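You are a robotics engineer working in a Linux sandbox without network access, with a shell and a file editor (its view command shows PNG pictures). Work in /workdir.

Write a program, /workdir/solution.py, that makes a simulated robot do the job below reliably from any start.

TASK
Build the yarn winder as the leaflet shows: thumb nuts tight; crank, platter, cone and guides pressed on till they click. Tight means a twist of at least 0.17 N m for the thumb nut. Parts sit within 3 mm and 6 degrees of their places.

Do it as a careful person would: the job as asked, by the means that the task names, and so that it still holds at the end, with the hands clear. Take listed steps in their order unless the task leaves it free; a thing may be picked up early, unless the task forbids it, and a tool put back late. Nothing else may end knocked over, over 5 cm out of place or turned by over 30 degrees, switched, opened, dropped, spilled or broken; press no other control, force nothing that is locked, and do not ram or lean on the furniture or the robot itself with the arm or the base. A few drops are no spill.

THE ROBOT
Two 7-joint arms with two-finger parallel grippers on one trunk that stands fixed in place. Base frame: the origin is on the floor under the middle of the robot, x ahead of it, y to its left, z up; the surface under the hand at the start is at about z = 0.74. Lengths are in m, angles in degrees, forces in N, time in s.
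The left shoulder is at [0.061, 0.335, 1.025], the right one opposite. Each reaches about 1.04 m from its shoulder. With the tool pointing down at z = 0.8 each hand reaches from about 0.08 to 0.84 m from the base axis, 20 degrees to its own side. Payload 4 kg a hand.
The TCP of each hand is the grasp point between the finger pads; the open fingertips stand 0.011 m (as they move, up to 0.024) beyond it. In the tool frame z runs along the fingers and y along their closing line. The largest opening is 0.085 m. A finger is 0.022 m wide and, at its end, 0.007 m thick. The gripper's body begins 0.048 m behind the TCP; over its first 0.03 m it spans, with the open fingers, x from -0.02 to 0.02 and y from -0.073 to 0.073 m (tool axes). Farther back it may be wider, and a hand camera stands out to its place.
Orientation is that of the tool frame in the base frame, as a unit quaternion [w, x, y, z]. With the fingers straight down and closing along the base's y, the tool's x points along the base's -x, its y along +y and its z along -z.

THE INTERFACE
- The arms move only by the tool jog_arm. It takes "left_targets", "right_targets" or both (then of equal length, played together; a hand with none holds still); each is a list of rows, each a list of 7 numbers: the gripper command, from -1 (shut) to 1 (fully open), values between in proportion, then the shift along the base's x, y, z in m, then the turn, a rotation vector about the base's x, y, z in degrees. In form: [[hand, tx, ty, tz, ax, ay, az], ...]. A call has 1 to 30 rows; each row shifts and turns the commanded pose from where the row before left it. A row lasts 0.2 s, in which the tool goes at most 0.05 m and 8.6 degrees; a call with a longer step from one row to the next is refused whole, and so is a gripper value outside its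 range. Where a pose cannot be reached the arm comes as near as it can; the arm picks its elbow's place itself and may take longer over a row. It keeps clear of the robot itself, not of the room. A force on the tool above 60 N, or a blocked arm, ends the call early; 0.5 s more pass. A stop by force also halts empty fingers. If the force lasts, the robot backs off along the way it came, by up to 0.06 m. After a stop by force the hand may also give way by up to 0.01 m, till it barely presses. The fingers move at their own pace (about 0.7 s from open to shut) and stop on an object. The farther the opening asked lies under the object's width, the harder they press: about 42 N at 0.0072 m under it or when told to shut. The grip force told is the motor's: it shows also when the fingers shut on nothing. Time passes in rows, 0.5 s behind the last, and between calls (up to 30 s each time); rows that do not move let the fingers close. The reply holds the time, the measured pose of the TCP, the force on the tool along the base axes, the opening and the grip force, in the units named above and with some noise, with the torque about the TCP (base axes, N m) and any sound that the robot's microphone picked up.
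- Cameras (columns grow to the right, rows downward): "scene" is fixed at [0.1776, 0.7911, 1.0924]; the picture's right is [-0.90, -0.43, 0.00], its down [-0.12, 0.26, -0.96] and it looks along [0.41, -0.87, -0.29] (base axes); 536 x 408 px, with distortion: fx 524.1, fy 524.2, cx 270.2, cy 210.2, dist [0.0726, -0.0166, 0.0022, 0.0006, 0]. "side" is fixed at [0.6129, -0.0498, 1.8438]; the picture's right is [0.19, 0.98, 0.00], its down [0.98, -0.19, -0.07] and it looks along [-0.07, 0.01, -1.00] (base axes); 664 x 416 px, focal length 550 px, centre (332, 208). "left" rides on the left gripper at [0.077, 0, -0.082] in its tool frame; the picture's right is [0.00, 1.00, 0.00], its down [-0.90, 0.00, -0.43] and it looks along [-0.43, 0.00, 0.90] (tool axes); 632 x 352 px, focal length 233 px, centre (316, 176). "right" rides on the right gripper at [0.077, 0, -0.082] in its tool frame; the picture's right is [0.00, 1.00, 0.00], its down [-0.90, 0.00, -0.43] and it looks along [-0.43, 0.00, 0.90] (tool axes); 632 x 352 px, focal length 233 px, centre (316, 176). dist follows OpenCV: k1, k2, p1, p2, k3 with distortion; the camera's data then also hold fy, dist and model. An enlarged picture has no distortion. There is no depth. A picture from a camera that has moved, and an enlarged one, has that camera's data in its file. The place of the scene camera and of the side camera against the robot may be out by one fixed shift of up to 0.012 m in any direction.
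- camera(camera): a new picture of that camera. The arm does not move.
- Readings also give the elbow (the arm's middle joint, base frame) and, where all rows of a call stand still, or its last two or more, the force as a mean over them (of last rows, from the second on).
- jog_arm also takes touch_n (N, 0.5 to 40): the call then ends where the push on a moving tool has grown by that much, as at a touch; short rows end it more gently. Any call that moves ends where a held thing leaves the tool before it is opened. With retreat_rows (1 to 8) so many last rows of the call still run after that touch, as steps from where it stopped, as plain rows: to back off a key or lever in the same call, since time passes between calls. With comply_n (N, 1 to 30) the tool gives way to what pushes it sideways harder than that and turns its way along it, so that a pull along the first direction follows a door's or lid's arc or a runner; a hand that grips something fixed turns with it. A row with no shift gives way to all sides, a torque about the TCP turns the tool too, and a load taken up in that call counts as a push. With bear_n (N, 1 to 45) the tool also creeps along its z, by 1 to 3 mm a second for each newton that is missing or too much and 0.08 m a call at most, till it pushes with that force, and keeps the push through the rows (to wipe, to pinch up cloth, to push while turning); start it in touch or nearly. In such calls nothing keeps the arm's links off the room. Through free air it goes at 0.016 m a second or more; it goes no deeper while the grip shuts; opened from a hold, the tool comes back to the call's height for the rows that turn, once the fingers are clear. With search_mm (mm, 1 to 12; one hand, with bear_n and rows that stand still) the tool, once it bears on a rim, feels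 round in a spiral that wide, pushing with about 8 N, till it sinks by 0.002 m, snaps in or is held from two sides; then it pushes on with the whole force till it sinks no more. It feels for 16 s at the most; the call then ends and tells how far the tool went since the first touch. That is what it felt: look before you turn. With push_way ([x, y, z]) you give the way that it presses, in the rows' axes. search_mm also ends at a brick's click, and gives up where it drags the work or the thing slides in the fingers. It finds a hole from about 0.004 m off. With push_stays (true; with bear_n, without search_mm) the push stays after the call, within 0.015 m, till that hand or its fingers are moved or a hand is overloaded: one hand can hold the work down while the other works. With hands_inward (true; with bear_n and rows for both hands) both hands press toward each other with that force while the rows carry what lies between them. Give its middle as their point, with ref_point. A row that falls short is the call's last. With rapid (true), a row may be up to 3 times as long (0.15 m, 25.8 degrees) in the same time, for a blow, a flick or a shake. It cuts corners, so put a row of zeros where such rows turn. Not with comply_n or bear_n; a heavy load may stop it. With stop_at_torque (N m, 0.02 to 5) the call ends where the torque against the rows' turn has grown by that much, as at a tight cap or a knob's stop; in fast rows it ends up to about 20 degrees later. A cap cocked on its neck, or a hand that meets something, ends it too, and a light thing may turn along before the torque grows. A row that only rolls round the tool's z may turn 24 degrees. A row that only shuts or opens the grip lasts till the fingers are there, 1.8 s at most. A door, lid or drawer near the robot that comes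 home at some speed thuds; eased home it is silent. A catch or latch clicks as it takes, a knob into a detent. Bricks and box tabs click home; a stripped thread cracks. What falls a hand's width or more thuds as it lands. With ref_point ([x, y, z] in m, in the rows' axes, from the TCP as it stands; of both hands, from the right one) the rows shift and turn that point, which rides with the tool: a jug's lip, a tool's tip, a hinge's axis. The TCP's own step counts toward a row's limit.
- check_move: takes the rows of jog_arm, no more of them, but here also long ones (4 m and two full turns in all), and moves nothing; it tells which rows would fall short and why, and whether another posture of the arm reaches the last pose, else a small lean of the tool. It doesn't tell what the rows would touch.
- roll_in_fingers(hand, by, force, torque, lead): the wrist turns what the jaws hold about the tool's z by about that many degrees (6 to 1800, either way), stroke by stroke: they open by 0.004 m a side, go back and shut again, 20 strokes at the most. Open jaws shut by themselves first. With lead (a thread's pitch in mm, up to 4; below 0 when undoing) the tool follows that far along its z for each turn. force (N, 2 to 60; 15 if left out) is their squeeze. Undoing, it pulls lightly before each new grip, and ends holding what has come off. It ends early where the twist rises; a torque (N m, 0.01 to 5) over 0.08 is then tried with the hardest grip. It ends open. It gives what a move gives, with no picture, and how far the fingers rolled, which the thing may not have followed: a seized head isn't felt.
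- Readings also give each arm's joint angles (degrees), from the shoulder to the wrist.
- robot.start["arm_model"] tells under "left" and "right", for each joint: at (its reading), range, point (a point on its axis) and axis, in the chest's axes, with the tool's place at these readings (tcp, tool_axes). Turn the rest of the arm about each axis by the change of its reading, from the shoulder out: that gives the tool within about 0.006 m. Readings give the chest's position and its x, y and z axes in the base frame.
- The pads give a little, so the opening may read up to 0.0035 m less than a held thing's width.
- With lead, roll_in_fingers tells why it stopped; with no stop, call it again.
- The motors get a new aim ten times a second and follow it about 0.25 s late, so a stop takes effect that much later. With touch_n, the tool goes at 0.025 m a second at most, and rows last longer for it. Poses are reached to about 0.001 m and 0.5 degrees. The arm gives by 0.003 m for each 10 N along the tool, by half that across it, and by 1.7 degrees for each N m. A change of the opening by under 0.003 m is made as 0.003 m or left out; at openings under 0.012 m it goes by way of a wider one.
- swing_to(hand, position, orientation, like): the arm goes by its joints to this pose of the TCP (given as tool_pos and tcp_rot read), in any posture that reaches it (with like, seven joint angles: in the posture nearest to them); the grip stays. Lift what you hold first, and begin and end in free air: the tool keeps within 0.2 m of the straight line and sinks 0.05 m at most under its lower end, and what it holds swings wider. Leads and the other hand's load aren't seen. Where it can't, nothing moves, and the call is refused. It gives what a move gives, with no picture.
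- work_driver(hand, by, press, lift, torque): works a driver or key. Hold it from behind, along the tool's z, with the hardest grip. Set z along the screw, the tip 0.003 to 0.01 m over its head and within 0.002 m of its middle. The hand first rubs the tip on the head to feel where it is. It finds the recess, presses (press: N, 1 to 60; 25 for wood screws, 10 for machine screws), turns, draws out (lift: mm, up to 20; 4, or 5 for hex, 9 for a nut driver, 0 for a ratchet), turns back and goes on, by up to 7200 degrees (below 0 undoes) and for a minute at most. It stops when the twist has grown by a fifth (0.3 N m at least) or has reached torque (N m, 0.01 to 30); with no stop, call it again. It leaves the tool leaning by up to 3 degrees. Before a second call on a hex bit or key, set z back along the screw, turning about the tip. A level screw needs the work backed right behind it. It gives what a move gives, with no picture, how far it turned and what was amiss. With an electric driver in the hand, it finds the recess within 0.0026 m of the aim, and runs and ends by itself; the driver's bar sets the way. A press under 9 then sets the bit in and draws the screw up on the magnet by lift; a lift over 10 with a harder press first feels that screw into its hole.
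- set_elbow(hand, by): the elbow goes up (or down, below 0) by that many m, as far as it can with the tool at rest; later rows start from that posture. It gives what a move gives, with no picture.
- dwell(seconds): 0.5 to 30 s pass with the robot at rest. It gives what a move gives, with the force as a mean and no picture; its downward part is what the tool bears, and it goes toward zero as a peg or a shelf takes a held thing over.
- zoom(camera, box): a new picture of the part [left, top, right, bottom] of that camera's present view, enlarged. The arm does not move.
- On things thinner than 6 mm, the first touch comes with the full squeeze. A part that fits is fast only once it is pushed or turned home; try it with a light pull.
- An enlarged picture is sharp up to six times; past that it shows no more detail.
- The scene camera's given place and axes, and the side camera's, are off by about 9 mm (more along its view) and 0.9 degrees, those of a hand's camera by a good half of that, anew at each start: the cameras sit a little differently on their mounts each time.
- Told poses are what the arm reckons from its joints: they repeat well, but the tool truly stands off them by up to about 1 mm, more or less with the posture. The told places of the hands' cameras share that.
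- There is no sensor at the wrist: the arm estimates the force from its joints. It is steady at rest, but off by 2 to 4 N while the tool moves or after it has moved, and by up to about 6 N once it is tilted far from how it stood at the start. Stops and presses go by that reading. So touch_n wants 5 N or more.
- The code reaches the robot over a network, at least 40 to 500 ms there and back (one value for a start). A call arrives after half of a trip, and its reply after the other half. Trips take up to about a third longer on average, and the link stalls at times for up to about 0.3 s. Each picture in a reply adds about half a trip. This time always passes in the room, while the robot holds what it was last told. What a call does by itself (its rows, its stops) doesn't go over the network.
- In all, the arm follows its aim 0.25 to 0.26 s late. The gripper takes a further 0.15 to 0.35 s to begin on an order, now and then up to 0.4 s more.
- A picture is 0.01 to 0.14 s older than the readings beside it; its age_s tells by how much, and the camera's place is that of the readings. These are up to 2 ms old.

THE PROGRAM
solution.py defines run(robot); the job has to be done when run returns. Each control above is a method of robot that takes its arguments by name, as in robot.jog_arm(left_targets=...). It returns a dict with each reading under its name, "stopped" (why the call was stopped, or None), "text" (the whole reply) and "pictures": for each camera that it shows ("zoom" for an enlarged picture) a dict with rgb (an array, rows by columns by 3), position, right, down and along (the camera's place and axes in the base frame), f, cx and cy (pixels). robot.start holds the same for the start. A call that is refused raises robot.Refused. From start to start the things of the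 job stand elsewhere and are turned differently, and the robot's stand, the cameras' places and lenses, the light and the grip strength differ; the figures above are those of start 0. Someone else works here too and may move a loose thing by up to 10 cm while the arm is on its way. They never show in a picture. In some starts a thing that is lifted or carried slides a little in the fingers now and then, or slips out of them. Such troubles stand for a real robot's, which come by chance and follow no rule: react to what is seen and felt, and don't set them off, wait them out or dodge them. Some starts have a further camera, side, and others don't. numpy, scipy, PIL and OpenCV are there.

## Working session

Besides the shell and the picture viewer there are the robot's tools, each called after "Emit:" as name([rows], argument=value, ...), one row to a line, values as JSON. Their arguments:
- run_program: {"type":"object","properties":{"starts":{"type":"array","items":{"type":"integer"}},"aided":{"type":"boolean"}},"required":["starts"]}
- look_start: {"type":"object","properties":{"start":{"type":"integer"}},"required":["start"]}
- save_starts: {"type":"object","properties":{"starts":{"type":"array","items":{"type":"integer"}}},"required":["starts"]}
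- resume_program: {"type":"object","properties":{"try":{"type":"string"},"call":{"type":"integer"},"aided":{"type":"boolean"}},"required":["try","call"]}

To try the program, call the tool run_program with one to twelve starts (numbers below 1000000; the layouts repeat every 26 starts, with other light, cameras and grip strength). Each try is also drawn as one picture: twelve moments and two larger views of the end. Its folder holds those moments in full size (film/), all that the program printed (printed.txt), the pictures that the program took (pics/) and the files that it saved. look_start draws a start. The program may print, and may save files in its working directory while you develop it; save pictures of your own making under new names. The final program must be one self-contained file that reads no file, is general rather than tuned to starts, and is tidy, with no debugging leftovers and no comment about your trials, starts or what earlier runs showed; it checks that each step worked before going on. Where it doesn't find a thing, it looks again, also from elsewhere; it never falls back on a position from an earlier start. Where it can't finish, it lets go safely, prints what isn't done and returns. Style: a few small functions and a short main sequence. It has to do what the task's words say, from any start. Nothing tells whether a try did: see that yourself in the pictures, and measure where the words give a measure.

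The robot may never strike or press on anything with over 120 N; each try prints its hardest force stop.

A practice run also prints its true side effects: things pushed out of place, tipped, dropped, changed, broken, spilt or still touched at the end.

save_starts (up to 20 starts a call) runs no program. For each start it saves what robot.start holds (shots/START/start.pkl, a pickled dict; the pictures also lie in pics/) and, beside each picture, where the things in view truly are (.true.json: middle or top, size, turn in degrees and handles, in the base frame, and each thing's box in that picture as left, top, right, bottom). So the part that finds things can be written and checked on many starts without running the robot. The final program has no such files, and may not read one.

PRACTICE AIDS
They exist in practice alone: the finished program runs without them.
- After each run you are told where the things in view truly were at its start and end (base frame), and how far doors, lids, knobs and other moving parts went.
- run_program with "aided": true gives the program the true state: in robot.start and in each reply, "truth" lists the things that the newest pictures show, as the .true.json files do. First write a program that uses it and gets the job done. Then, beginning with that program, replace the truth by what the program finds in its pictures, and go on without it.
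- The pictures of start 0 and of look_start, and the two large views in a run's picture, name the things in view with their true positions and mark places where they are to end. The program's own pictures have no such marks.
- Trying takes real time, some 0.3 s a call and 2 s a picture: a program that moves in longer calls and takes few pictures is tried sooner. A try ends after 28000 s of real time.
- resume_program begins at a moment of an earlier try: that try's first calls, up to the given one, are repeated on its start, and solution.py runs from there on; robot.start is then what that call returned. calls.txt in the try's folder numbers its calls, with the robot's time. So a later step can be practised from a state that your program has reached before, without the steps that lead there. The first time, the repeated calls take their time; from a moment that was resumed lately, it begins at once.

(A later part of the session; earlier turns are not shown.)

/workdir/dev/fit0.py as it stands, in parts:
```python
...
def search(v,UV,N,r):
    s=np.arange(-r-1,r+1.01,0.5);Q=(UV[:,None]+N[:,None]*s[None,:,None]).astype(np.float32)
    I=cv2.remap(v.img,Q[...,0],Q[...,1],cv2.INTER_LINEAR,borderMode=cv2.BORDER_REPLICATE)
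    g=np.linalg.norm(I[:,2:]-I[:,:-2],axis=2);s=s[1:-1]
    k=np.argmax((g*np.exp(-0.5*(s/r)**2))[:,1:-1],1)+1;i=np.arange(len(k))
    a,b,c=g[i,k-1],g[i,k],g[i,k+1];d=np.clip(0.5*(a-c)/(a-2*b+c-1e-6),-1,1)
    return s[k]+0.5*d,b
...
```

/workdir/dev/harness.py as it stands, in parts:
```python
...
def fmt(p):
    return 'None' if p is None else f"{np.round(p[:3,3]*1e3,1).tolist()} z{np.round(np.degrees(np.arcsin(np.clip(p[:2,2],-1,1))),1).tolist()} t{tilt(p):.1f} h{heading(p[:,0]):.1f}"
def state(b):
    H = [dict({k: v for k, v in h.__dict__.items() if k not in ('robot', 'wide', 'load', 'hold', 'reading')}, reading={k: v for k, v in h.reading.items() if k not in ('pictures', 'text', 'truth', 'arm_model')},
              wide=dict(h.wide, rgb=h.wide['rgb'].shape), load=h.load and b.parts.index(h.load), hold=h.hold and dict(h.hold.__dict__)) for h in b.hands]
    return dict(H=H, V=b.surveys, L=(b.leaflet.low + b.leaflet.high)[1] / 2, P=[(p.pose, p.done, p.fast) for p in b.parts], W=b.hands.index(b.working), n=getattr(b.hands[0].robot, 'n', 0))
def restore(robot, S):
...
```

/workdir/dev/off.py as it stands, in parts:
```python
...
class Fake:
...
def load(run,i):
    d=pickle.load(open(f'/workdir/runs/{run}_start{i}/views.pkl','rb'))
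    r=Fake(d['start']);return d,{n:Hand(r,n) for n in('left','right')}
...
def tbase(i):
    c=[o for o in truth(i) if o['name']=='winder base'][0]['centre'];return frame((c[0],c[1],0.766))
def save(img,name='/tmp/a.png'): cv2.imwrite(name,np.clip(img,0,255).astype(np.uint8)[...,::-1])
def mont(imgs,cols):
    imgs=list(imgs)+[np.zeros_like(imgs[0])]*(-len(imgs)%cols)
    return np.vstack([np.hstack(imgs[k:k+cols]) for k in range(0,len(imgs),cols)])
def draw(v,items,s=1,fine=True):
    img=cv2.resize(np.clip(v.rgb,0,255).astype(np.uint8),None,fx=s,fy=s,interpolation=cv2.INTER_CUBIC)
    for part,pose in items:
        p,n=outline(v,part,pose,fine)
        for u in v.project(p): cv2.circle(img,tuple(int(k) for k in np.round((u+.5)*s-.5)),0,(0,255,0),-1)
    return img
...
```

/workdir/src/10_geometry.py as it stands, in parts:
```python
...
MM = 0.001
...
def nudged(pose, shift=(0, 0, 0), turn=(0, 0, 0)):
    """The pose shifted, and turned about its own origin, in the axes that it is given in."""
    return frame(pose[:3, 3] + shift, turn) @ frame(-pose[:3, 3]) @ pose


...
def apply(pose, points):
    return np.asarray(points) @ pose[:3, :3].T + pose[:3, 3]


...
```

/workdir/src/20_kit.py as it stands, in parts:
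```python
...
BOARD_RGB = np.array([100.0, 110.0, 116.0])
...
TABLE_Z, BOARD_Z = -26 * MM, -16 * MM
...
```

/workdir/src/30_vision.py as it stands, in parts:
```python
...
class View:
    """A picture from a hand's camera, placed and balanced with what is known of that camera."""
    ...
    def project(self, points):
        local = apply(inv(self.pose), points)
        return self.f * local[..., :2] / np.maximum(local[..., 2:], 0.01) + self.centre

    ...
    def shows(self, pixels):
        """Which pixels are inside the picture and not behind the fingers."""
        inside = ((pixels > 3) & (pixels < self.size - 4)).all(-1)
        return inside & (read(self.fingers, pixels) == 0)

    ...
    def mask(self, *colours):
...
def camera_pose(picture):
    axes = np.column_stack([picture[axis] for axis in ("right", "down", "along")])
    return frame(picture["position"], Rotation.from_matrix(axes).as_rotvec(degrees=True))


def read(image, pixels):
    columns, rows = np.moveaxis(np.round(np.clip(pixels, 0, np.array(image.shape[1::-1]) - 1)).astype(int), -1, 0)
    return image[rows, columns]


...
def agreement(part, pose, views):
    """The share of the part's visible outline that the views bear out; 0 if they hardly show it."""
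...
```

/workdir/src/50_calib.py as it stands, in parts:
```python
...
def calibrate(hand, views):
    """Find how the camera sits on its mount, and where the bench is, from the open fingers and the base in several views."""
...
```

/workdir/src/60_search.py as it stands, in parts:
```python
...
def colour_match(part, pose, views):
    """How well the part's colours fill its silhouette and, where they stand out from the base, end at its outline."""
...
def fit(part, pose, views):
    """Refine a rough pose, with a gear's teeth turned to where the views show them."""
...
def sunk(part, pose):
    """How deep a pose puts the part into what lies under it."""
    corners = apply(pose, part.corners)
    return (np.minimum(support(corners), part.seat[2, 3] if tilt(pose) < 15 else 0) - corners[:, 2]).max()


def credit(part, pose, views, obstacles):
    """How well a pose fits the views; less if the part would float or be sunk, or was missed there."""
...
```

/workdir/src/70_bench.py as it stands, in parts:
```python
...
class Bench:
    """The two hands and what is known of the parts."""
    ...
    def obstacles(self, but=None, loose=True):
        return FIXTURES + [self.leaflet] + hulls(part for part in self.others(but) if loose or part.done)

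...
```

View /workdir/runs/025_start45/film.png

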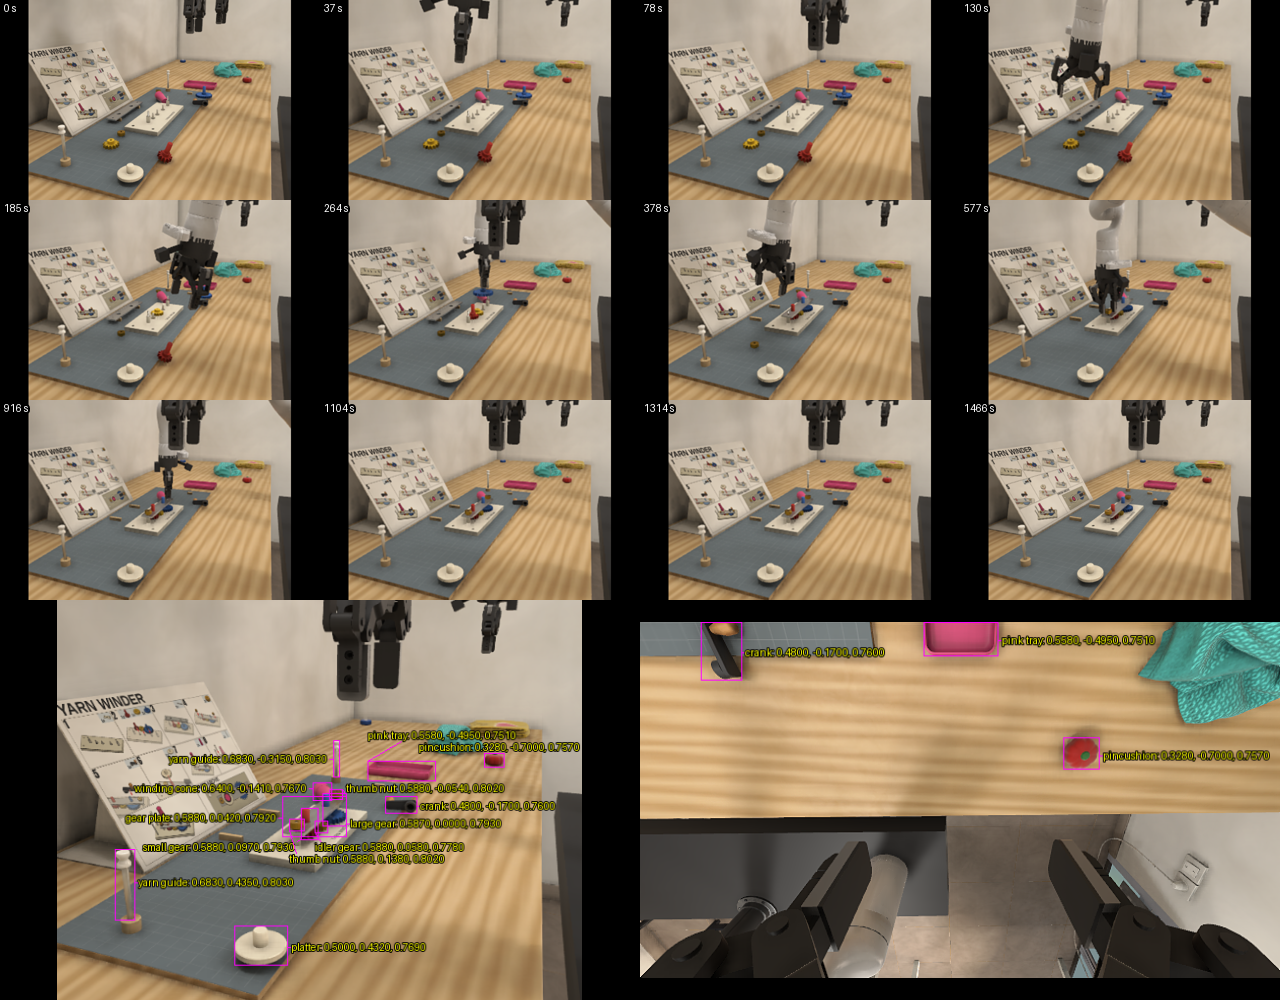

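```bash
cd /workdir && ls runs/025_start45 && ls runs/025_start45/pics | head -200 | tr '\n' ' ' && cat dev/harness.py dev/off.py dev/mk.py dev/e4.py
```

```text
calls.txt
film
film.png
pics
printed.txt
solution.py
000_left.json 000_left.png 000_right.json 000_right.png 000_scene.json 000_scene.png 000_side.json 000_side.png 007_left.json 007_left.png 010_left.json 010_left.png 015_left.json 015_left.png 019_left.json 019_left.png 027_right.json 027_right.png 031_right.json 031_right.png 035_right.json 035_right.png 039_right.json 039_right.png 043_right.json 043_right.png 047_right.json 047_right.png 052_left.json 052_left.png 056_left.json 056_left.png 060_left.json 060_left.png 064_zoom.json 064_zoom.png 068_zoom.json 068_zoom.png 072_zoom.json 072_zoom.png 079_zoom.json 079_zoom.png 085_zoom.json 085_zoom.png 086_left.json 086_left.png 093_zoom.json 093_zoom.png 097_zoom.json 097_zoom.png 101_zoom.json 101_zoom.png 104_zoom.json 104_zoom.png 111_zoom.json 111_zoom.png 118_zoom.json 118_zoom.png 119_left.json 119_left.png 126_zoom.json 126_zoom.png 132_zoom.json 132_zoom.png 135_zoom.json 135_zoom.png 139_zoom.json 139_zoom.png 145_zoom.json 145_zoom.png 151_zoom.json 151_zoom.png 152_right.json 152_right.png 158_zoom.json 158_zoom.png 162_zoom.json 162_zoom.png 165_zoom.json 165_zoom.png 172_zoom.json 172_zoom.png 179_zoom.json 179_zoom.png 182_zoom.json 182_zoom.png 183_left.json 183_left.png 190_zoom.json 190_zoom.png 193_zoom.json 193_zoom.png 196_zoom.json 196_zoom.png 200_zoom.json 200_zoom.png 210_zoom.json 210_zoom.png 214_zoom.json 214_zoom.png 217_left.json 217_left.png 220_left.json 220_left.png 223_left.json 223_left.png 227_left.json 227_left.png 232_right.json 232_right.png 235_right.json 235_right.png 238_right.json 238_right.png 242_right.json 242_right.png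 247_zoom.json 247_zoom.png 250_zoom.json 250_zoom.png 253_zoom.json 253_zoom.png 260_zoom.json 260_zoom.png 263_zoom.json 263_zoom.png 264_left.json 264_left.png 270_zoom.json 270_zoom.png 292_zoom.json 292_zoom.png 296_zoom.json 296_zoom.png 299_zoom.json 299_zoom.png 303_zoom.json 303_zoom.png 309_zoom.json 309_zoom.png 313_zoom.json 313_zoom.png 314_right.json 314_right.png 333_zoom.json 333_zoom.png 354_zoom.json 354_zoom.png 358_zoom.json 358_zoom.png 361_zoom.json 361_zoom.png 366_right.json 366_right.png 369_right.json 369_right.png 372_right.json 372_right.png 375_right.json 375_right.png 380_left.json 380_left.png 383_left.json 383_left.png 386_left.json 386_left.png 389_left.json 389_left.png 395_zoom.json 395_zoom.png 398_zoom.json 398_zoom.png 402_right.json 402_right.png 405_right.json 405_right.png 408_right.json 408_right.png 411_right.json 411_right.png 417_left.json 417_left.png 420_left.json 420_left.png 423_left.json 423_left.png 426_left.json 426_left.png 430_zoom.json 430_zoom.png 433_zoom.json 433_zoom.png 437_right.json 437_right.png 440_right.json 440_right.png 443_right.json 443_right.png 446_right.json 446_right.png 

# ================= development harness (not part of the final program)
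import pickle, time, base64, traceback
KNOWN = ("time", "left_", "right_", "chest", "left joints", "right joints")
class Logged:
    def __init__(s, robot, n=0):
        s.robot, s.start, s.Refused, s.n, s.b = robot, robot.start, robot.Refused, n, None
        s.f = open('log.txt', 'w'); s.pics = {}; s.truth = None
    def log(s, *a):
        print(*a, file=s.f, flush=True)
    def __getattr__(s, name):
        def call(**k):
            s.n += 1
            hn = k.get('hand') or k.get('camera') or ('left' if 'left_targets' in k else 'right' if 'right_targets' in k else None)
            hn = hn or (s.b.working.name if s.b and s.b.working else 'left')
            desc = {a: (np.round(v, 2).tolist() if isinstance(v, (list, float)) else v) for a, v in k.items() if 'targets' not in a and a not in ('hand', 'camera', 'position', 'orientation', 'like')}
            rows = k.get(hn + '_targets')
            if rows: t = np.sum(rows, 0); desc['rows'] = f'{len(rows)} g{rows[-1][0]:.2f} {np.round(t[1:4]*1e3,1).tolist()} {np.round(t[4:],1).tolist()}'
            try: r = getattr(s.robot, name)(**k)
            except s.Refused as e:
                s.n -= 1
                s.log('   #', name, hn, desc, 'REFUSED', e, np.round(k.get('like', 0), 1).tolist(), [h['joint angles'] for h in s.b.hands]); raise
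            s.truth = r.get('truth', s.truth)
            if name in ('camera', 'zoom'):
                s.pics[s.n] = list(r['pictures'].values())[0]; s.log(s.n, name, hn[0]); return r
            h = [h for h in s.b.hands if h.name == hn][0]
            p = inv(h.bench) @ frame(r[hn + '_tool_pos'], Rotation.from_quat(np.roll(r[hn + '_tcp_rot'], -1)).as_rotvec(degrees=True))
            extra = [l for l in r['text'].split('\n') if not l.startswith(KNOWN) and l.strip()]
            keys = {a: v for a, v in r.items() if not a.startswith(KNOWN + ('stopped',)) and a not in ('text', 'pictures', 'stopped', 'truth')}
            s.log(s.n, f"{r['time']:.0f}s", name, hn[0], ' '.join(f'{a}={v}' for a, v in desc.items()), '->', np.round(p[:3, 3] * 1e3, 1).tolist(), f't{tilt(p@DOWN):.1f} h{heading(p[:,1]):.1f}',
                  'F', np.round(r[hn + '_ft_force'], 1).tolist(), 'T', np.round(r[hn + '_torque'], 2).tolist(), f"o{r[hn+'_opening']*1e3:.1f} g{r[hn+'_gripper_force']:.0f}", ' | '.join(extra).replace('the force on the tool changed by as much as was asked; the commanded pose now lies on the row\'s line, as far along as the tool got', 'TOUCH'), (list(keys) or '') if VERBOSE else '')
            return r
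        return call
VERBOSE = True
def fmt(p):
    return 'None' if p is None else f"{np.round(p[:3,3]*1e3,1).tolist()} z{np.round(np.degrees(np.arcsin(np.clip(p[:2,2],-1,1))),1).tolist()} t{tilt(p):.1f} h{heading(p[:,0]):.1f}"
def state(b):
    H = [dict({k: v for k, v in h.__dict__.items() if k not in ('robot', 'wide', 'load', 'hold', 'reading')}, reading={k: v for k, v in h.reading.items() if k not in ('pictures', 'text', 'truth', 'arm_model')},
              wide=dict(h.wide, rgb=h.wide['rgb'].shape), load=h.load and b.parts.index(h.load), hold=h.hold and dict(h.hold.__dict__)) for h in b.hands]
    return dict(H=H, V=b.surveys, L=(b.leaflet.low + b.leaflet.high)[1] / 2, P=[(p.pose, p.done, p.fast) for p in b.parts], W=b.hands.index(b.working), n=getattr(b.hands[0].robot, 'n', 0))
def restore(robot, S):
    b = Bench.__new__(Bench); b.parts = kit(); b.hands = []; b.surveys = S.get('V', 1); b.leaflet = Hull(LEAFLET + (0, S.get('L', 0), 0))
    for p, (pose, done, fast) in zip(b.parts, S['P']):
        p.pose, p.done, p.fast = pose, done, fast is True
    for d in S['H']:
        h = Hand.__new__(Hand); h.clicked = False; h.__dict__.update(d); h.robot = robot
        h.wide = dict(d['wide'], rgb=np.zeros(d['wide']['rgb'], np.uint8)); h.load = None if d['load'] is None else b.parts[d['load']]; h.hold = d['hold'] and Hold(**d['hold'])
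        b.hands.append(h)
    b.working = b.hands[S['W'] or 0]
    return b
STATES = {}
def checkpoint(b, name):
    R = b.hands[0].robot
    STATES[name] = pickle.loads(pickle.dumps(state(b))); R.log('== checkpoint', name, R.n)
    pickle.dump(STATES, open('states.pkl', 'wb'))
EMBED = None
LOG = None
def note(*a):
    if LOG: LOG.log('   #', *[fmt(x) if isinstance(x, np.ndarray) and x.shape == (4, 4) else np.round(x, 2) if isinstance(x, (float, np.ndarray, np.floating)) else x for x in a])
def harness(robot, body):
    global LOG
    S = EMBED and pickle.loads(base64.b64decode(EMBED))
    LOG = R = Logged(robot, S['n'] if S else 0)
    R.b = b = restore(R, S) if S else Bench(R)
    try: body(b)
    except Exception as e:
        R.log(traceback.format_exc()); print('FAILED', repr(e))
    finally:
        checkpoint(b, 'end')
        pickle.dump(R.pics, open('pics.pkl', 'wb'))
"""offline helpers"""
import sys,pickle,time,json,glob,os
sys.path.insert(0,'/workdir')
src=''.join(open(f).read() for f in sorted(glob.glob('/workdir/src/*.py')))
exec(compile(src,'src','exec'),globals())
np.set_printoptions(precision=4,suppress=True,linewidth=160)
class Fake:
    def __init__(s,start): s.start=start
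def load(run,i):
    d=pickle.load(open(f'/workdir/runs/{run}_start{i}/views.pkl','rb'))
    r=Fake(d['start']);return d,{n:Hand(r,n) for n in('left','right')}
def truth(i):
    out={}
    for f in glob.glob(f'/workdir/shots/{i%26}/**/*.true.json',recursive=True):
        t=json.load(open(f));t=t if isinstance(t,list) else t.get('things',t)
        for o in t: out[(o['name'],tuple(o['centre']))]=o
    return list(out.values())
def tbase(i):
    c=[o for o in truth(i) if o['name']=='winder base'][0]['centre'];return frame((c[0],c[1],0.766))
def save(img,name='/tmp/a.png'): cv2.imwrite(name,np.clip(img,0,255).astype(np.uint8)[...,::-1])
def mont(imgs,cols):
    imgs=list(imgs)+[np.zeros_like(imgs[0])]*(-len(imgs)%cols)
    return np.vstack([np.hstack(imgs[k:k+cols]) for k in range(0,len(imgs),cols)])
def draw(v,items,s=1,fine=True):
    img=cv2.resize(np.clip(v.rgb,0,255).astype(np.uint8),None,fx=s,fy=s,interpolation=cv2.INTER_CUBIC)
    for part,pose in items:
        p,n=outline(v,part,pose,fine)
        for u in v.project(p): cv2.circle(img,tuple(int(k) for k in np.round((u+.5)*s-.5)),0,(0,255,0),-1)
    return img
def calibrated(run,i):
    d,H=load(run,i);V=[]
    for n,h in H.items():
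        h.bench=nudged(tbase(i),(0.004,-0.004,0.002))
        V+=calibrate(h,[View(d[n+'cal'][k],h,85) for k in (1,2,3)]);V+=[View(p,h,85) for p in d[n+'sur']]
    return H,V
def close(run,i):
    d=pickle.load(open(f'/workdir/runs/{run}_start{i}/views.pkl','rb'))
    H={n:Hand(Fake(d['start']),n) for n in('left','right')}
    for n,h in H.items(): h.bench,h.mount,h.gain=d['cal'][n]
    V={k:[View(p,H[n],85) for n,p in d[k]] for k in d if k in d['poses'] or k=='survey'}
    return d,H,V
exec(open('/workdir/dev/harness.py').read())
def logged(run):
    """states and pictures of a run; view(n) uses the calibration of the next checkpoint"""
    S=pickle.load(open(f'/workdir/runs/{run}/states.pkl','rb'));P=pickle.load(open(f'/workdir/runs/{run}/pics.pkl','rb'))
    L={int(l.split()[0]):l for l in open(f'/workdir/runs/{run}/log.txt') if l[0].isdigit()}
    def view(n):
        st=min([s for s in S.values() if s['n']>=n],key=lambda s:s['n']);b=restore(Fake(None),st)
        h=b.hands[L[n].split()[2]=='r'];m=n
        while ' g' not in L[m] or '->' not in L[m]: m-=1
        import re;o=float(re.search(r' o([\d.]+) g',L[m]).group(1))
        return View(P[n],h,o)
    return S,P,view
K={p.name:p for p in kit()}
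def case(name):
    d=pickle.load(open(f'/workdir/dev/set/{name}.pkl','rb'));b=restore(Fake(None),d['state'])
    V=[View(p,b.hands[h=='r'],85) for h,p in d['pics']];Z=[View(p,b.hands[h=='r'],85) for h,p in d.get('zooms',[])]
    if 'L' not in d['state']: b.leaflet=spot_leaflet(V)
    return d,b,V,Z
def PZ(xyz,zx,zy,t):
    z=np.array([np.sin(np.radians(zx)),np.sin(np.radians(zy)),np.cos(np.radians(t))]);return frame(MM*np.array(xyz))@spin(heading(z))@pitch(t)
"""mk.py experiment.py [run_dir checkpoint]: build solution.py with the harness"""
import sys,glob,pickle,base64,py_compile
s=''.join(open(f).read() for f in sorted(glob.glob('/workdir/src/*.py')))+open('/workdir/dev/harness.py').read()
if len(sys.argv)>2:
    S=pickle.load(open(f'/workdir/runs/{sys.argv[2]}/states.pkl','rb'))[sys.argv[3]]
    s+=f'EMBED={base64.b64encode(pickle.dumps(S))!r}\n';print('resume at call',S['n'])
s+=open(sys.argv[1]).read()
open('/workdir/solution.py','w').write(s);py_compile.compile('/workdir/solution.py',doraise=True)
def traced(b, stop_on_failure=True):
    """the job of run(), with checkpoints"""
    tries=[0]
    def step(b,part):
        if tries[0]: checkpoint(b,f'setback {part.name} {tries[0]}')
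        tries[0]+=1
        try: install(b,part)
        except Setback as s: note('SETBACK',s);raise Setback(str(s).replace('was stopped: stopped','')[:48]) from None
    if not EMBED:
        persist(b,get_bearings);checkpoint(b,'surveyed')
    for part in b.parts:
        if part.done: continue
        tries[0]=0
        try: persist(b,step,part)
        except Failure as f:
            print('NOT DONE',part.name,f);note('FAILURE',f);break
        checkpoint(b,'placed '+part.name)
    else: print('ALL DONE')
    persist(b,withdraw)
def run(robot): harness(robot,traced)
```

```bash
cd /workdir && cat runs/025_start45/pics/027_right.json; echo; head -30 runs/025_start45/calls.txt | cut -c1-200; ls shots/19 shots/19/pics 2>/dev/null; ls dev dev/set | head -120; cat dev/tfirst.py dev/mkset.py dev/tset.py
```

```text
{"position": [0.6102, -0.0166, 1.0478], "right": [-0.5365, -0.8213, -0.1941], "down": [-0.8192, 0.4515, 0.3536], "along": [-0.2028, 0.3487, -0.9151], "f": 232.9, "cx": 316.0, "cy": 176.0, "age_s": 0.039}
1 5.0 s swing_to
2 8.8 s swing_to
3 14.5 s swing_to
4 15.7 s dwell
5 15.9 s camera
6 18.4 s swing_to
7 19.5 s dwell
8 19.7 s camera
9 24.2 s swing_to
10 25.3 s dwell
11 25.4 s camera
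12 29.9 s swing_to
13 31.0 s dwell
14 31.1 s camera
15 36.8 s swing_to
16 40.2 s swing_to
17 43.5 s swing_to
18 46.8 s swing_to
19 48.0 s dwell
20 48.1 s camera
21 52.5 s swing_to
22 53.7 s dwell
23 53.8 s camera
24 58.3 s swing_to
25 59.4 s dwell
26 59.6 s camera
27 66.2 s swing_to
28 67.3 s dwell
29 67.6 s camera
30 72.0 s swing_to
shots/19:
pics
start.pkl

shots/19/pics:
000_left.json
000_left.png
000_left.true.json
000_right.json
000_right.png
000_right.true.json
000_scene.json
000_scene.png
000_scene.true.json
000_side.json
000_side.png
000_side.true.json
dev:
bak
base.py
build.sh
cal0.pkl
cal0.py
chain.py
col.py
collect.py
dims.py
e1.py
e2.py
e3.py
e4.py
e5.py
e6.py
e7.py
final.py
fit0.py
geo.py
geo2.py
geo3.py
grip0.py
harness.py
kin.py
last.py
lastz.py
mk.py
mkset.py
mont.py
off.py
pics.py
set
show.py
sub.py
tclose.py
tfirst.py
tguess.py
tplan.py
tr.py
tsearch.py
tset.py

dev/set:
015_start0_first.pkl
015_start10_first.pkl
015_start1_first.pkl
015_start2_first.pkl
015_start2_small-gear0.pkl
015_start2_small-gear1.pkl
015_start4_first.pkl
015_start4_idler-gear0.pkl
015_start5_first.pkl
015_start5_idler-gear0.pkl
015_start5_idler-gear2.pkl
018_start0_first.pkl
018_start1_first.pkl
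018_start2_first.pkl
018_start2_idler-gear1.pkl
018_start4_first.pkl
019_start16_crank1.pkl
019_start16_far-yarn-guide1.pkl
019_start16_first.pkl
019_start16_gear-plate1.pkl
019_start16_idler-gear1.pkl
019_start16_large-gear1.pkl
019_start16_left-thumb-nut1.pkl
019_start16_platter1.pkl
019_start16_right-thumb-nut1.pkl
019_start16_small-gear1.pkl
019_start16_winding-cone1.pkl
019_start17_crank1.pkl
019_start17_far-yarn-guide1.pkl
019_start17_first.pkl
019_start17_gear-plate1.pkl
019_start17_idler-gear1.pkl
019_start17_large-gear1.pkl
019_start17_left-thumb-nut1.pkl
019_start17_platter1.pkl
019_start17_right-thumb-nut1.pkl
019_start17_small-gear1.pkl
019_start17_winding-cone1.pkl
019_start18_crank1.pkl
019_start18_crank2.pkl
019_start18_far-yarn-guide1.pkl
019_start18_first.pkl
019_start18_gear-plate1.pkl
019_start18_idler-gear1.pkl
019_start18_large-gear1.pkl
019_start18_left-thumb-nut1.pkl
019_start18_platter1.pkl
019_start18_right-thumb-nut1.pkl
019_start18_small-gear1.pkl
019_start18_winding-cone1.pkl
019_start19_crank1.pkl
019_start19_far-yarn-guide1.pkl
019_start19_first.pkl
019_start19_gear-plate1.pkl
019_start19_idler-gear1.pkl
019_start19_large-gear1.pkl
019_start19_left-thumb-nut1.pkl
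019_start19_left-thumb-nut2.pkl
019_start19_platter1.pkl
019_start19_right-thumb-nut1.pkl
019_start19_small-gear1.pkl
019_start19_winding-cone1.pkl
019_start20_crank1.pkl
019_start20_far-yarn-guide1.pkl
019_start20_first.pkl
019_start20_gear-plate1.pkl
019_start20_idler-gear2.pkl
019_start20_large-gear1.pkl
019_start20_left-thumb-nut2.pkl
019_start20_platter1.pkl
019_start20_right-thumb-nut1.pkl
019_start20_right-thumb-nut3.pkl
019_start20_right-thumb-nut4.pkl
019_start20_small-gear1.pkl
019_start20_winding-cone1.pkl
"""first surveys: calibration from the saved views and search for all parts; compared with the run's result"""
exec(open('/workdir/dev/off.py').read())
import re
out=[]
def note(*a): out.append(a)
for f in sorted(glob.glob('/workdir/dev/set/*_first.pkl')):
    n=os.path.basename(f)[:-4]
    if not re.search(sys.argv[1],n): continue
    d,b,V,Z=case(n);old=[p.pose for p in b.parts];t=time.time()
    for p in b.parts: p.pose=None
    b.survey=lambda h:[];out.clear()
    b.find_parts(V)
    sc=[f'{o[-1]:.2f}{o[-2][0]}' for o in out if o[0]=='search']
    bad=[f'{p.name}: {fmt(p.pose)} old {fmt(o)}' for p,o in zip(b.parts,old) if p.pose is None or o is None or apart(p,p.pose,o)>0.004]
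    print(n,sc,bad,f'{time.time()-t:.0f}s',flush=True)
"""collect survey views after drops (and first surveys) into dev/set/*.pkl"""
exec(open('/workdir/dev/off.py').read())
import re
os.makedirs('/workdir/dev/set',exist_ok=True)
names=[p.name for p in kit()]
for run in sys.argv[1:]:
    S=pickle.load(open(f'runs/{run}/states.pkl','rb'));P=pickle.load(open(f'runs/{run}/pics.pkl','rb'))
    L=open(f'runs/{run}/log.txt').read().split('\n')
    def pics(lines,kind):
        return [(l.split()[2],P[int(l.split()[0])]) for l in lines if re.match(r'\d+ '+kind,l)]
    marks=[k for k,l in enumerate(L) if l.startswith('== checkpoint')]
    if 'surveyed' in S:
        ps=pics(L[:marks[0]],'camera')[-12:]
        pickle.dump(dict(state=S['surveyed'],pics=ps,part=None),open(f'dev/set/{run}_first.pkl','wb'))
    for a,b in zip(marks,marks[1:]):
        name=' '.join(L[a].split()[2:-1])
        if not name.startswith('setback'): continue
        part=' '.join(name.split()[1:-1]);i=names.index(part)
        prev=[l for l in L[:a] if 'SETBACK' in l][-1]
        if not('dropped' in prev or 'left the tool' in prev): continue
        seg=L[a:b];ps=pics(seg,'camera')[:8]
        pl=[k for k,l in enumerate(seg) if '# plan' in l or 'SETBACK' in l]
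        found=[l for l in seg[:pl[0] if pl else None] if re.search('# (search|hint) '+part,l)]
        z=pics(seg,'zoom')[:2]
        pickle.dump(dict(state=S[name],pics=ps,zooms=z,part=i,found=found[-1][5:] if found else None),open(f'dev/set/{run}_{part.replace(" ","-")}{name[-1]}.pkl','wb'))
exec(open('/workdir/dev/off.py').read())
import re
pat=sys.argv[1];out=[]
def note(*a):
    out.append(a)
for f in sorted(glob.glob('/workdir/dev/set/*.pkl')):
    n=os.path.basename(f)[:-4]
    if not re.search(pat,n) or 'first' in n: continue
    d,b,V,Z=case(n);part=b.parts[d['part']];part.pose=None;out.clear();t=time.time()
    p=search(b,part,V,0.45)
    m=re.search(r'\[(.*?)\] z.* t([\d.]+)',d['found'] or '');old=np.array(eval(m.group(1))) if m else None
    same=p is not None and old is not None and norm(p[:3,3]*1e3-old)<5 and abs(tilt(p)-float(m.group(2)))<12
    print(n[4:],'same' if same else f'{fmt(p)} | old {old} {m and m.group(2)}',out[-1][-2],f'{out[-1][-1]:.2f}',out[-2][1:],f'{time.time()-t:.0f}s',flush=True)
    pickle.dump(p,open(f'/tmp/res_{n}.pkl','wb'))
```

```bash
cd /workdir && python3 -c "
import cv2,numpy as np
fs=['039_right','043_right','047_right','358_zoom','361_zoom','395_zoom','398_zoom','430_zoom']
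im=[cv2.imread(f'runs/025_start45/pics/{f}.png') for f in fs]
print([i.shape for i in im])
im=[cv2.resize(i,(632,352)) for i in im]
cv2.imwrite('/tmp/a.png',np.vstack([np.hstack(im[k:k+2]) for k in range(0,8,2)]))"
```

```text
[(352, 632, 3), (352, 632, 3), (352, 632, 3), (352, 632, 3), (352, 632, 3), (352, 632, 3), (352, 632, 3), (352, 632, 3)]
```

View /tmp/a.png

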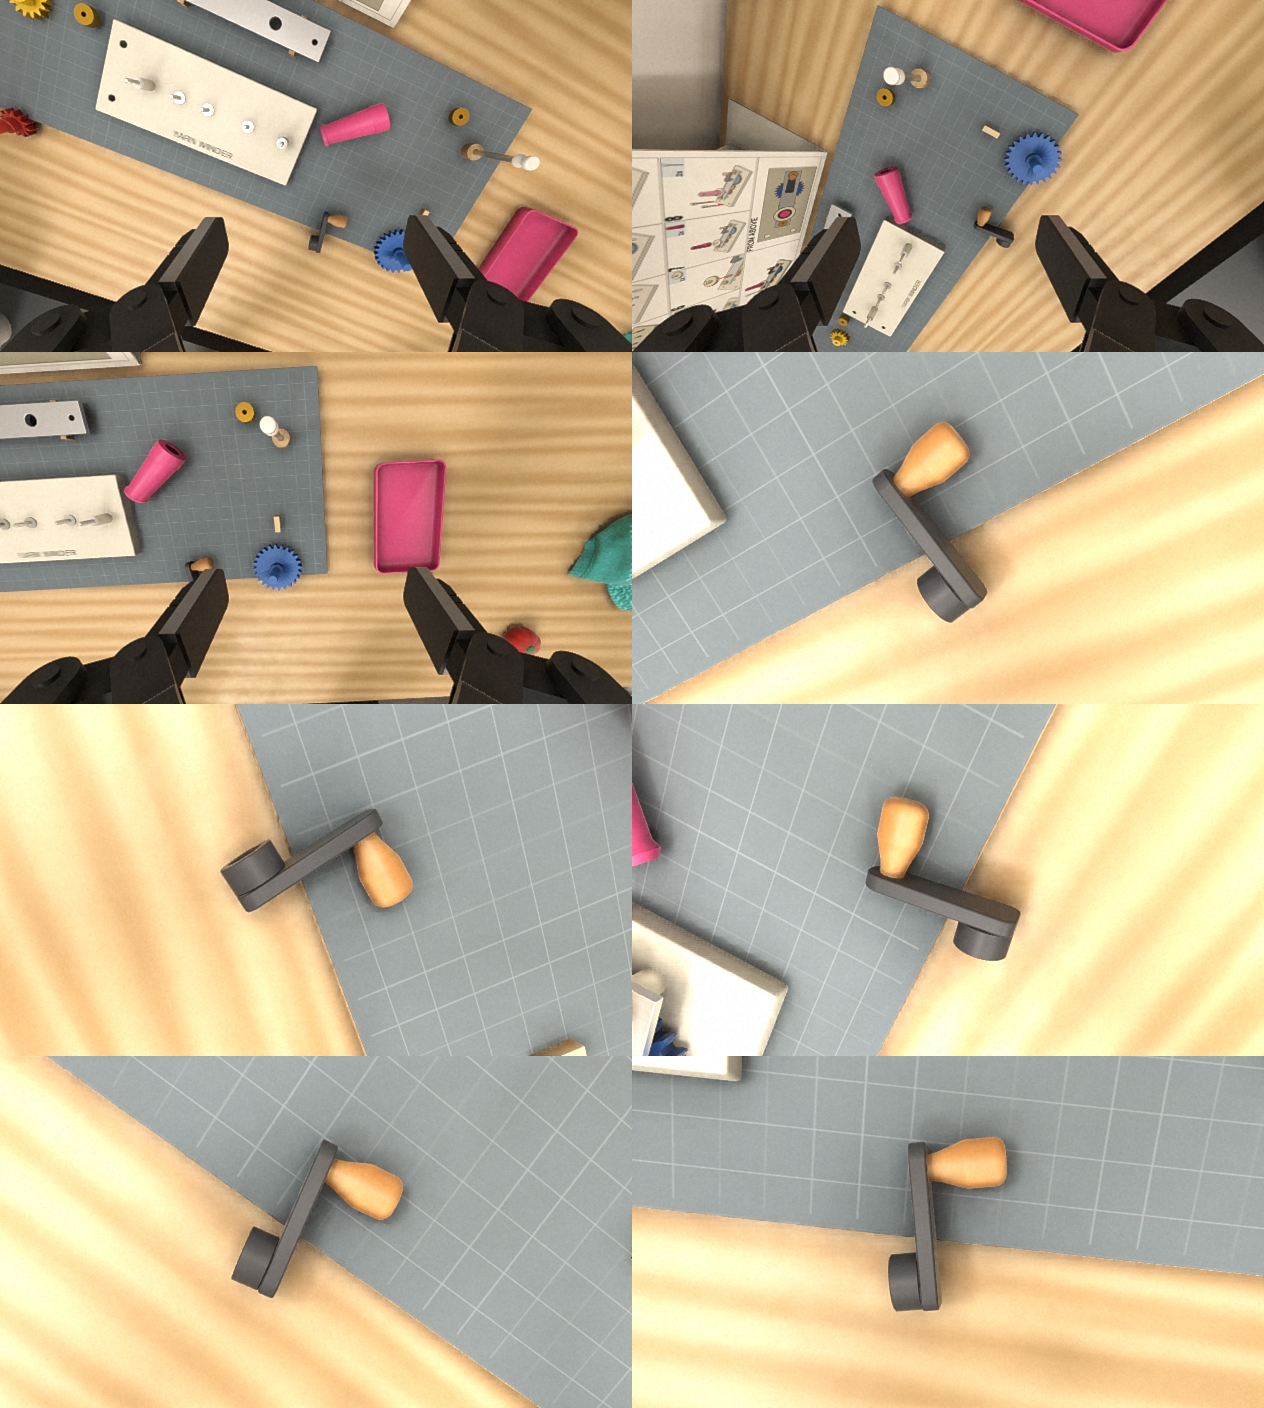

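```bash
cd /workdir && cat > dev/replay.py <<'E'
"""rebuild a plain run's calibration from its saved pictures"""
exec(open('/workdir/dev/off.py').read())
def pic(run,name):
    d=json.load(open(f'/workdir/runs/{run}/pics/{name}.json'));d={k:np.array(v) if isinstance(v,list) else v for k,v in d.items()}
    d['rgb']=cv2.imread(f'/workdir/runs/{run}/pics/{name}.png')[...,::-1].copy();return d
def names(run): return sorted(os.path.basename(f)[:-4] for f in glob.glob(f'/workdir/runs/{run}/pics/*.png') if not os.path.basename(f).startswith('000'))
def replay(run):
    i=int(run.split('start')[1]);f=f'/tmp/replay_{run}.pkl'
    if os.path.exists(f): return restore(Fake(None),pickle.load(open(f,'rb')))
    start=pickle.load(open(f'/workdir/shots/{i%26}/start.pkl','rb'))
    b=Bench(Fake(start));N=names(run)
    for k,h in enumerate(b.hands):
        h.bench=nudged(tbase(i),(0.003,-0.003,0.002))
        V=calibrate(h,[View(pic(run,n),h,85) for n in N[1+3*k:4+3*k]])
    pickle.dump(state(b),open(f,'wb'));return b
E
cat > /tmp/t1.py <<'E'
exec(open('/workdir/dev/replay.py').read())
run='025_start45';b=replay(run);h=b.hands[1];print(h.gain,fmt(h.bench),fmt(h.mount))
def note(*a): print('  ',*[fmt(x) if isinstance(x,np.ndarray) and x.shape==(4,4) else x for x in a])
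part=b.parts[6]
V=[View(pic(run,n),h,85) for n in ['027_right','031_right','035_right','039_right','043_right','047_right']]
p=search(b,part,V,0.45);part.pose=p
ims=[]
for pair in (['358_zoom','361_zoom'],['395_zoom','398_zoom']):
    Z=[View(pic(run,n),h,85) for n in pair]
    q=fit(part,p,Z);print(fmt(q),agreement(part,q,Z),colour_match(part,q,Z),credit(part,q,Z,b.obstacles(but=part)),sunk(part,q))
    for z in Z:
        for c,m in part.patches:
            x=read(z.hsv,z.project(apply(q,m)));print('   ',np.percentile(x,[20,50,80],axis=0).round(2).tolist(),read(z.mask(*c),z.project(apply(q,m))).mean())
        ims.append(draw(z,[(part,q)]))
save(mont(ims,2))
for n in names(run):
    P=pic(run,n)
    if 'right' in n or n in ('358_zoom','361_zoom','395_zoom','398_zoom'):
        v=View(P,h,85);g=np.array(list(product(np.linspace(-0.1,0.17,28),np.linspace(-0.42,0.42,85),[BOARD_Z])));px=v.project(g);s=v.shows(px)
        print(n,np.median(read(v.rgb,px)[s],0).round(),s.sum(),P['rgb'].mean().round())
E
python3 /tmp/t1.py
```

```text
[0.8547 0.9322 0.9915] [587.5, 61.9, 767.0] z[0.0, 0.0] t0.0 h0.3 [-0.9, 2.1, 5.2] z[0.6, 0.2] t0.6 h0.2
   scan 498 9
   search crank [-134.3, -210.1, -5.8] z[12.3, -77.6] t89.0 h12.3 stands 0.8123179984092712
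[-134.1, -209.3, -6.5] z[11.0, -79.0] t90.1 h11.0 0.888694 0.2801575 0.46307789610604844 0.002501516142133793
    [[41.25, 0.06, 82.39], [198.41, 0.08, 114.69], [205.05, 0.14, 128.4]] 0.24427481
    [[32.19, 0.33, 150.78], [33.77, 0.45, 186.02], [43.2, 0.54, 217.43]] 0.26271185
    [[41.83, 0.06, 80.96], [198.96, 0.08, 95.29], [207.02, 0.15, 112.19]] 0.40458015
    [[32.09, 0.31, 153.21], [33.8, 0.43, 188.72], [45.6, 0.53, 217.02]] 0.2542373
[-134.2, -209.2, -5.7] z[10.7, -79.3] t90.7 h10.7 0.9249431 0.29858074 0.5417205373097533 0.0017375889467218034
    [[39.99, 0.06, 72.71], [192.15, 0.08, 104.84], [203.22, 0.17, 129.55]] 0.27099237
    [[31.88, 0.27, 149.59], [33.7, 0.46, 198.37], [49.2, 0.52, 217.62]] 0.2542373
    [[40.81, 0.05, 79.59], [196.71, 0.07, 95.66], [205.97, 0.14, 110.52]] 0.40458015
    [[32.53, 0.3, 146.01], [34.13, 0.4, 185.58], [43.34, 0.53, 217.4]] 0.19491525
027_right [103. 117. 122.] 1503 144.0
031_right [108. 121. 128.] 1383 144.0
035_right [105. 118. 123.] 1485 159.0
039_right [103. 116. 121.] 1641 139.0
043_right [ 99. 112. 118.] 1536 136.0
047_right [103. 116. 122.] 1310 140.0
152_right [112. 122. 129.] 948 143.0
232_right [110. 124. 131.] 1449 141.0
235_right [102. 115. 120.] 1095 135.0
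238_right [ 98. 111. 117.] 1787 123.0
242_right [103. 118. 123.] 401 135.0
314_right [105. 116. 121.] 943 135.0
358_zoom [150. 170. 177.] 189 191.0
361_zoom [144. 163. 170.] 229 185.0
366_right [103. 116. 121.] 1734 146.0
369_right [104. 118. 124.] 2216 140.0
372_right [106. 120. 125.] 1766 148.0
375_right [105. 119. 125.] 1286 142.0
395_zoom [156. 175. 183.] 247 196.0
398_zoom [143. 163. 170.] 186 187.0
402_right [105. 119. 124.] 2244 138.0
405_right [114. 129. 134.] 1638 150.0
408_right [110. 125. 131.] 1528 149.0
411_right [110. 124. 130.] 1306 146.0
437_right [113. 128. 134.] 1444 145.0
440_right [108. 122. 127.] 1095 143.0
443_right [114. 128. 134.] 1803 142.0
446_right [110. 125. 130.] 413 142.0
473_right [104. 118. 123.] 1738 149.0
476_right [105. 119. 125.] 2222 142.0
479_right [108. 122. 128.] 1744 151.0
482_right [ 99. 113. 118.] 1298 135.0
```

View /tmp/a.png

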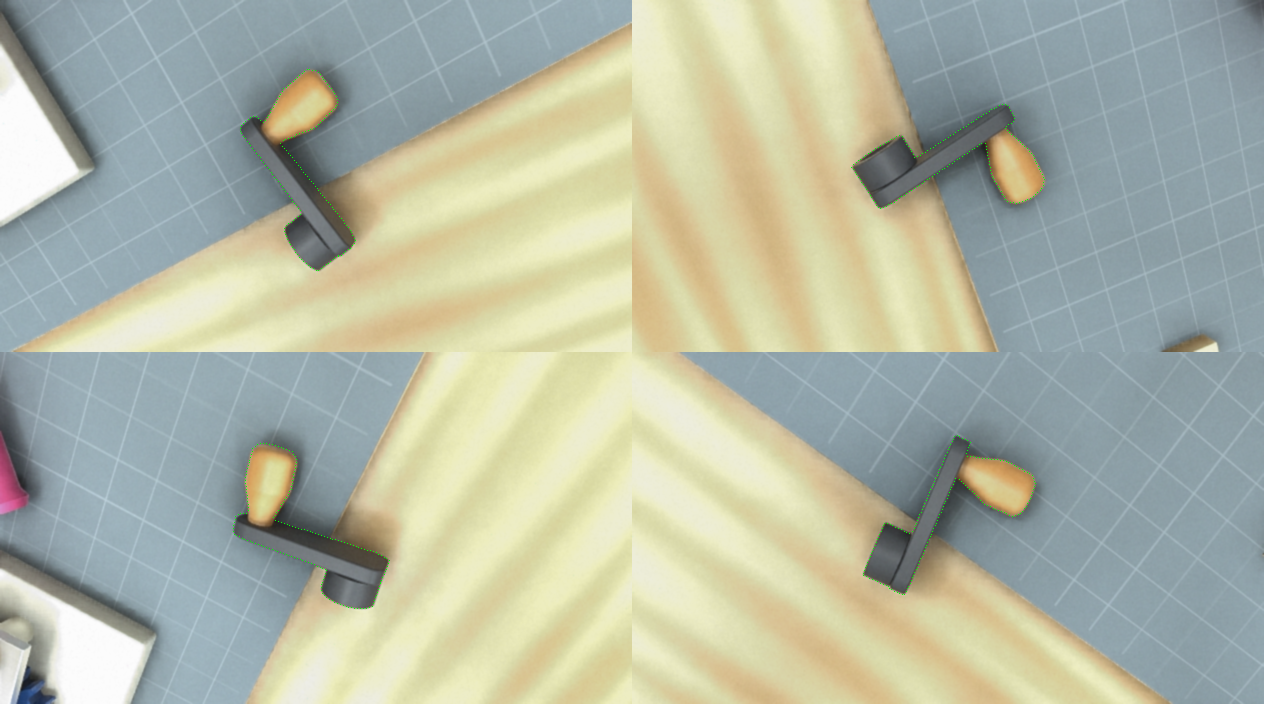

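```bash
cd /workdir && cat > /tmp/t2.py <<'E'
exec(open('/workdir/dev/replay.py').read())
G=MM*np.array(list(product(range(-105,180,6),range(-420,421,6),[-16])))
G=G[(np.abs(G[:,:2])>(0.07,0.15)).any(1)]
for run in sorted(glob.glob('runs/025_*'))+sorted(glob.glob('runs/022_*')):
    run=run[5:]
    try: b=replay(run)
    except Exception as e: print(run,'ERR',e);continue
    out={'zoom':[],'wide':[]};pairs=[];few=0;last=None
    for n in names(run):
        P=pic(run,n)
        if 'zoom' not in n: h=b.hands['right' in n]
        else: h=None
        best=None
        for h in [h] if h else b.hands:
            pose=inv(h.bench)@camera_pose(P)@h.mount;L=apply(inv(pose),G);px=P['f']*L[:,:2]/np.maximum(L[:,2:],.01)+(P['cx'],P['cy'])
            s=((px>0)&(px<(631,351))).all(1);c=read(P['rgb'],px[s])*h.gain
            ok=norm(c/(c.sum(1,keepdims=True)+1)-BOARD_RGB/BOARD_RGB.sum(),axis=1)<0.02
            if best is None or ok.sum()>best[0]: best=(ok.sum(),s.sum(),np.median(c[ok,1])/110 if ok.any() else 0)
        if best[0]<20: few+=1;last=None;continue
        out['zoom' if 'zoom' in n else 'wide'].append(best[2])
        if last and int(n[:3])==last[0]+1: pairs.append(best[2]/last[1])
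        last=(int(n[:3]),best[2])
    print(run,*[(k,np.percentile(v,[0,10,50,90,100]).round(2).tolist()) for k,v in out.items()],'few',few,'wide/zoom',np.round(pairs,2).tolist(),flush=True)
E
python3 /tmp/t2.py
```

```text
025_start44 ('zoom', [0.85, 0.97, 1.13, 1.31, 1.44]) ('wide', [0.93, 0.96, 1.04, 1.07, 1.09]) few 2 wide/zoom [0.86, 0.83, 0.8, 0.83, 1.03, 0.76, 0.86, 1.0, 0.76, 0.98, 0.74]
025_start45 ('zoom', [1.05, 1.12, 1.3, 1.56, 1.69]) ('wide', [0.93, 0.97, 1.04, 1.12, 1.15]) few 1 wide/zoom [0.78, 0.92, 0.76, 0.83, 0.75, 0.77]
025_start46 ('zoom', [1.02, 1.15, 1.38, 1.59, 1.69]) ('wide', [0.91, 0.97, 1.06, 1.1, 1.14]) few 2 wide/zoom [0.71, 0.79, 0.63, 0.7, 0.73, 0.66, 0.83, 0.77, 0.82, 0.76, 0.74, 0.74]
025_start47 ERR list index out of range
025_start48 ('zoom', [0.87, 0.93, 1.08, 1.21, 1.29]) ('wide', [0.87, 0.92, 1.01, 1.04, 1.05]) few 1 wide/zoom [0.8, 0.77, 0.79, 0.77, 0.91, 0.88, 0.96, 0.81, 0.83, 0.84, 1.12]
025_start49 ('zoom', [0.77, 0.97, 1.11, 1.27, 1.39]) ('wide', [0.89, 0.91, 0.98, 1.04, 1.1]) few 0 wide/zoom [0.86, 0.84, 0.8, 0.89, 1.0, 0.88, 1.0, 0.87, 0.83, 0.88, 0.76]
022_start38 ERR need at least one array to concatenate
022_start39 ERR need at least one array to concatenate
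022_start40 ERR need at least one array to concatenate
022_start41 ERR need at least one array to concatenate
022_start42 ERR need at least one array to concatenate
022_start43 ERR need at least one array to concatenate
```

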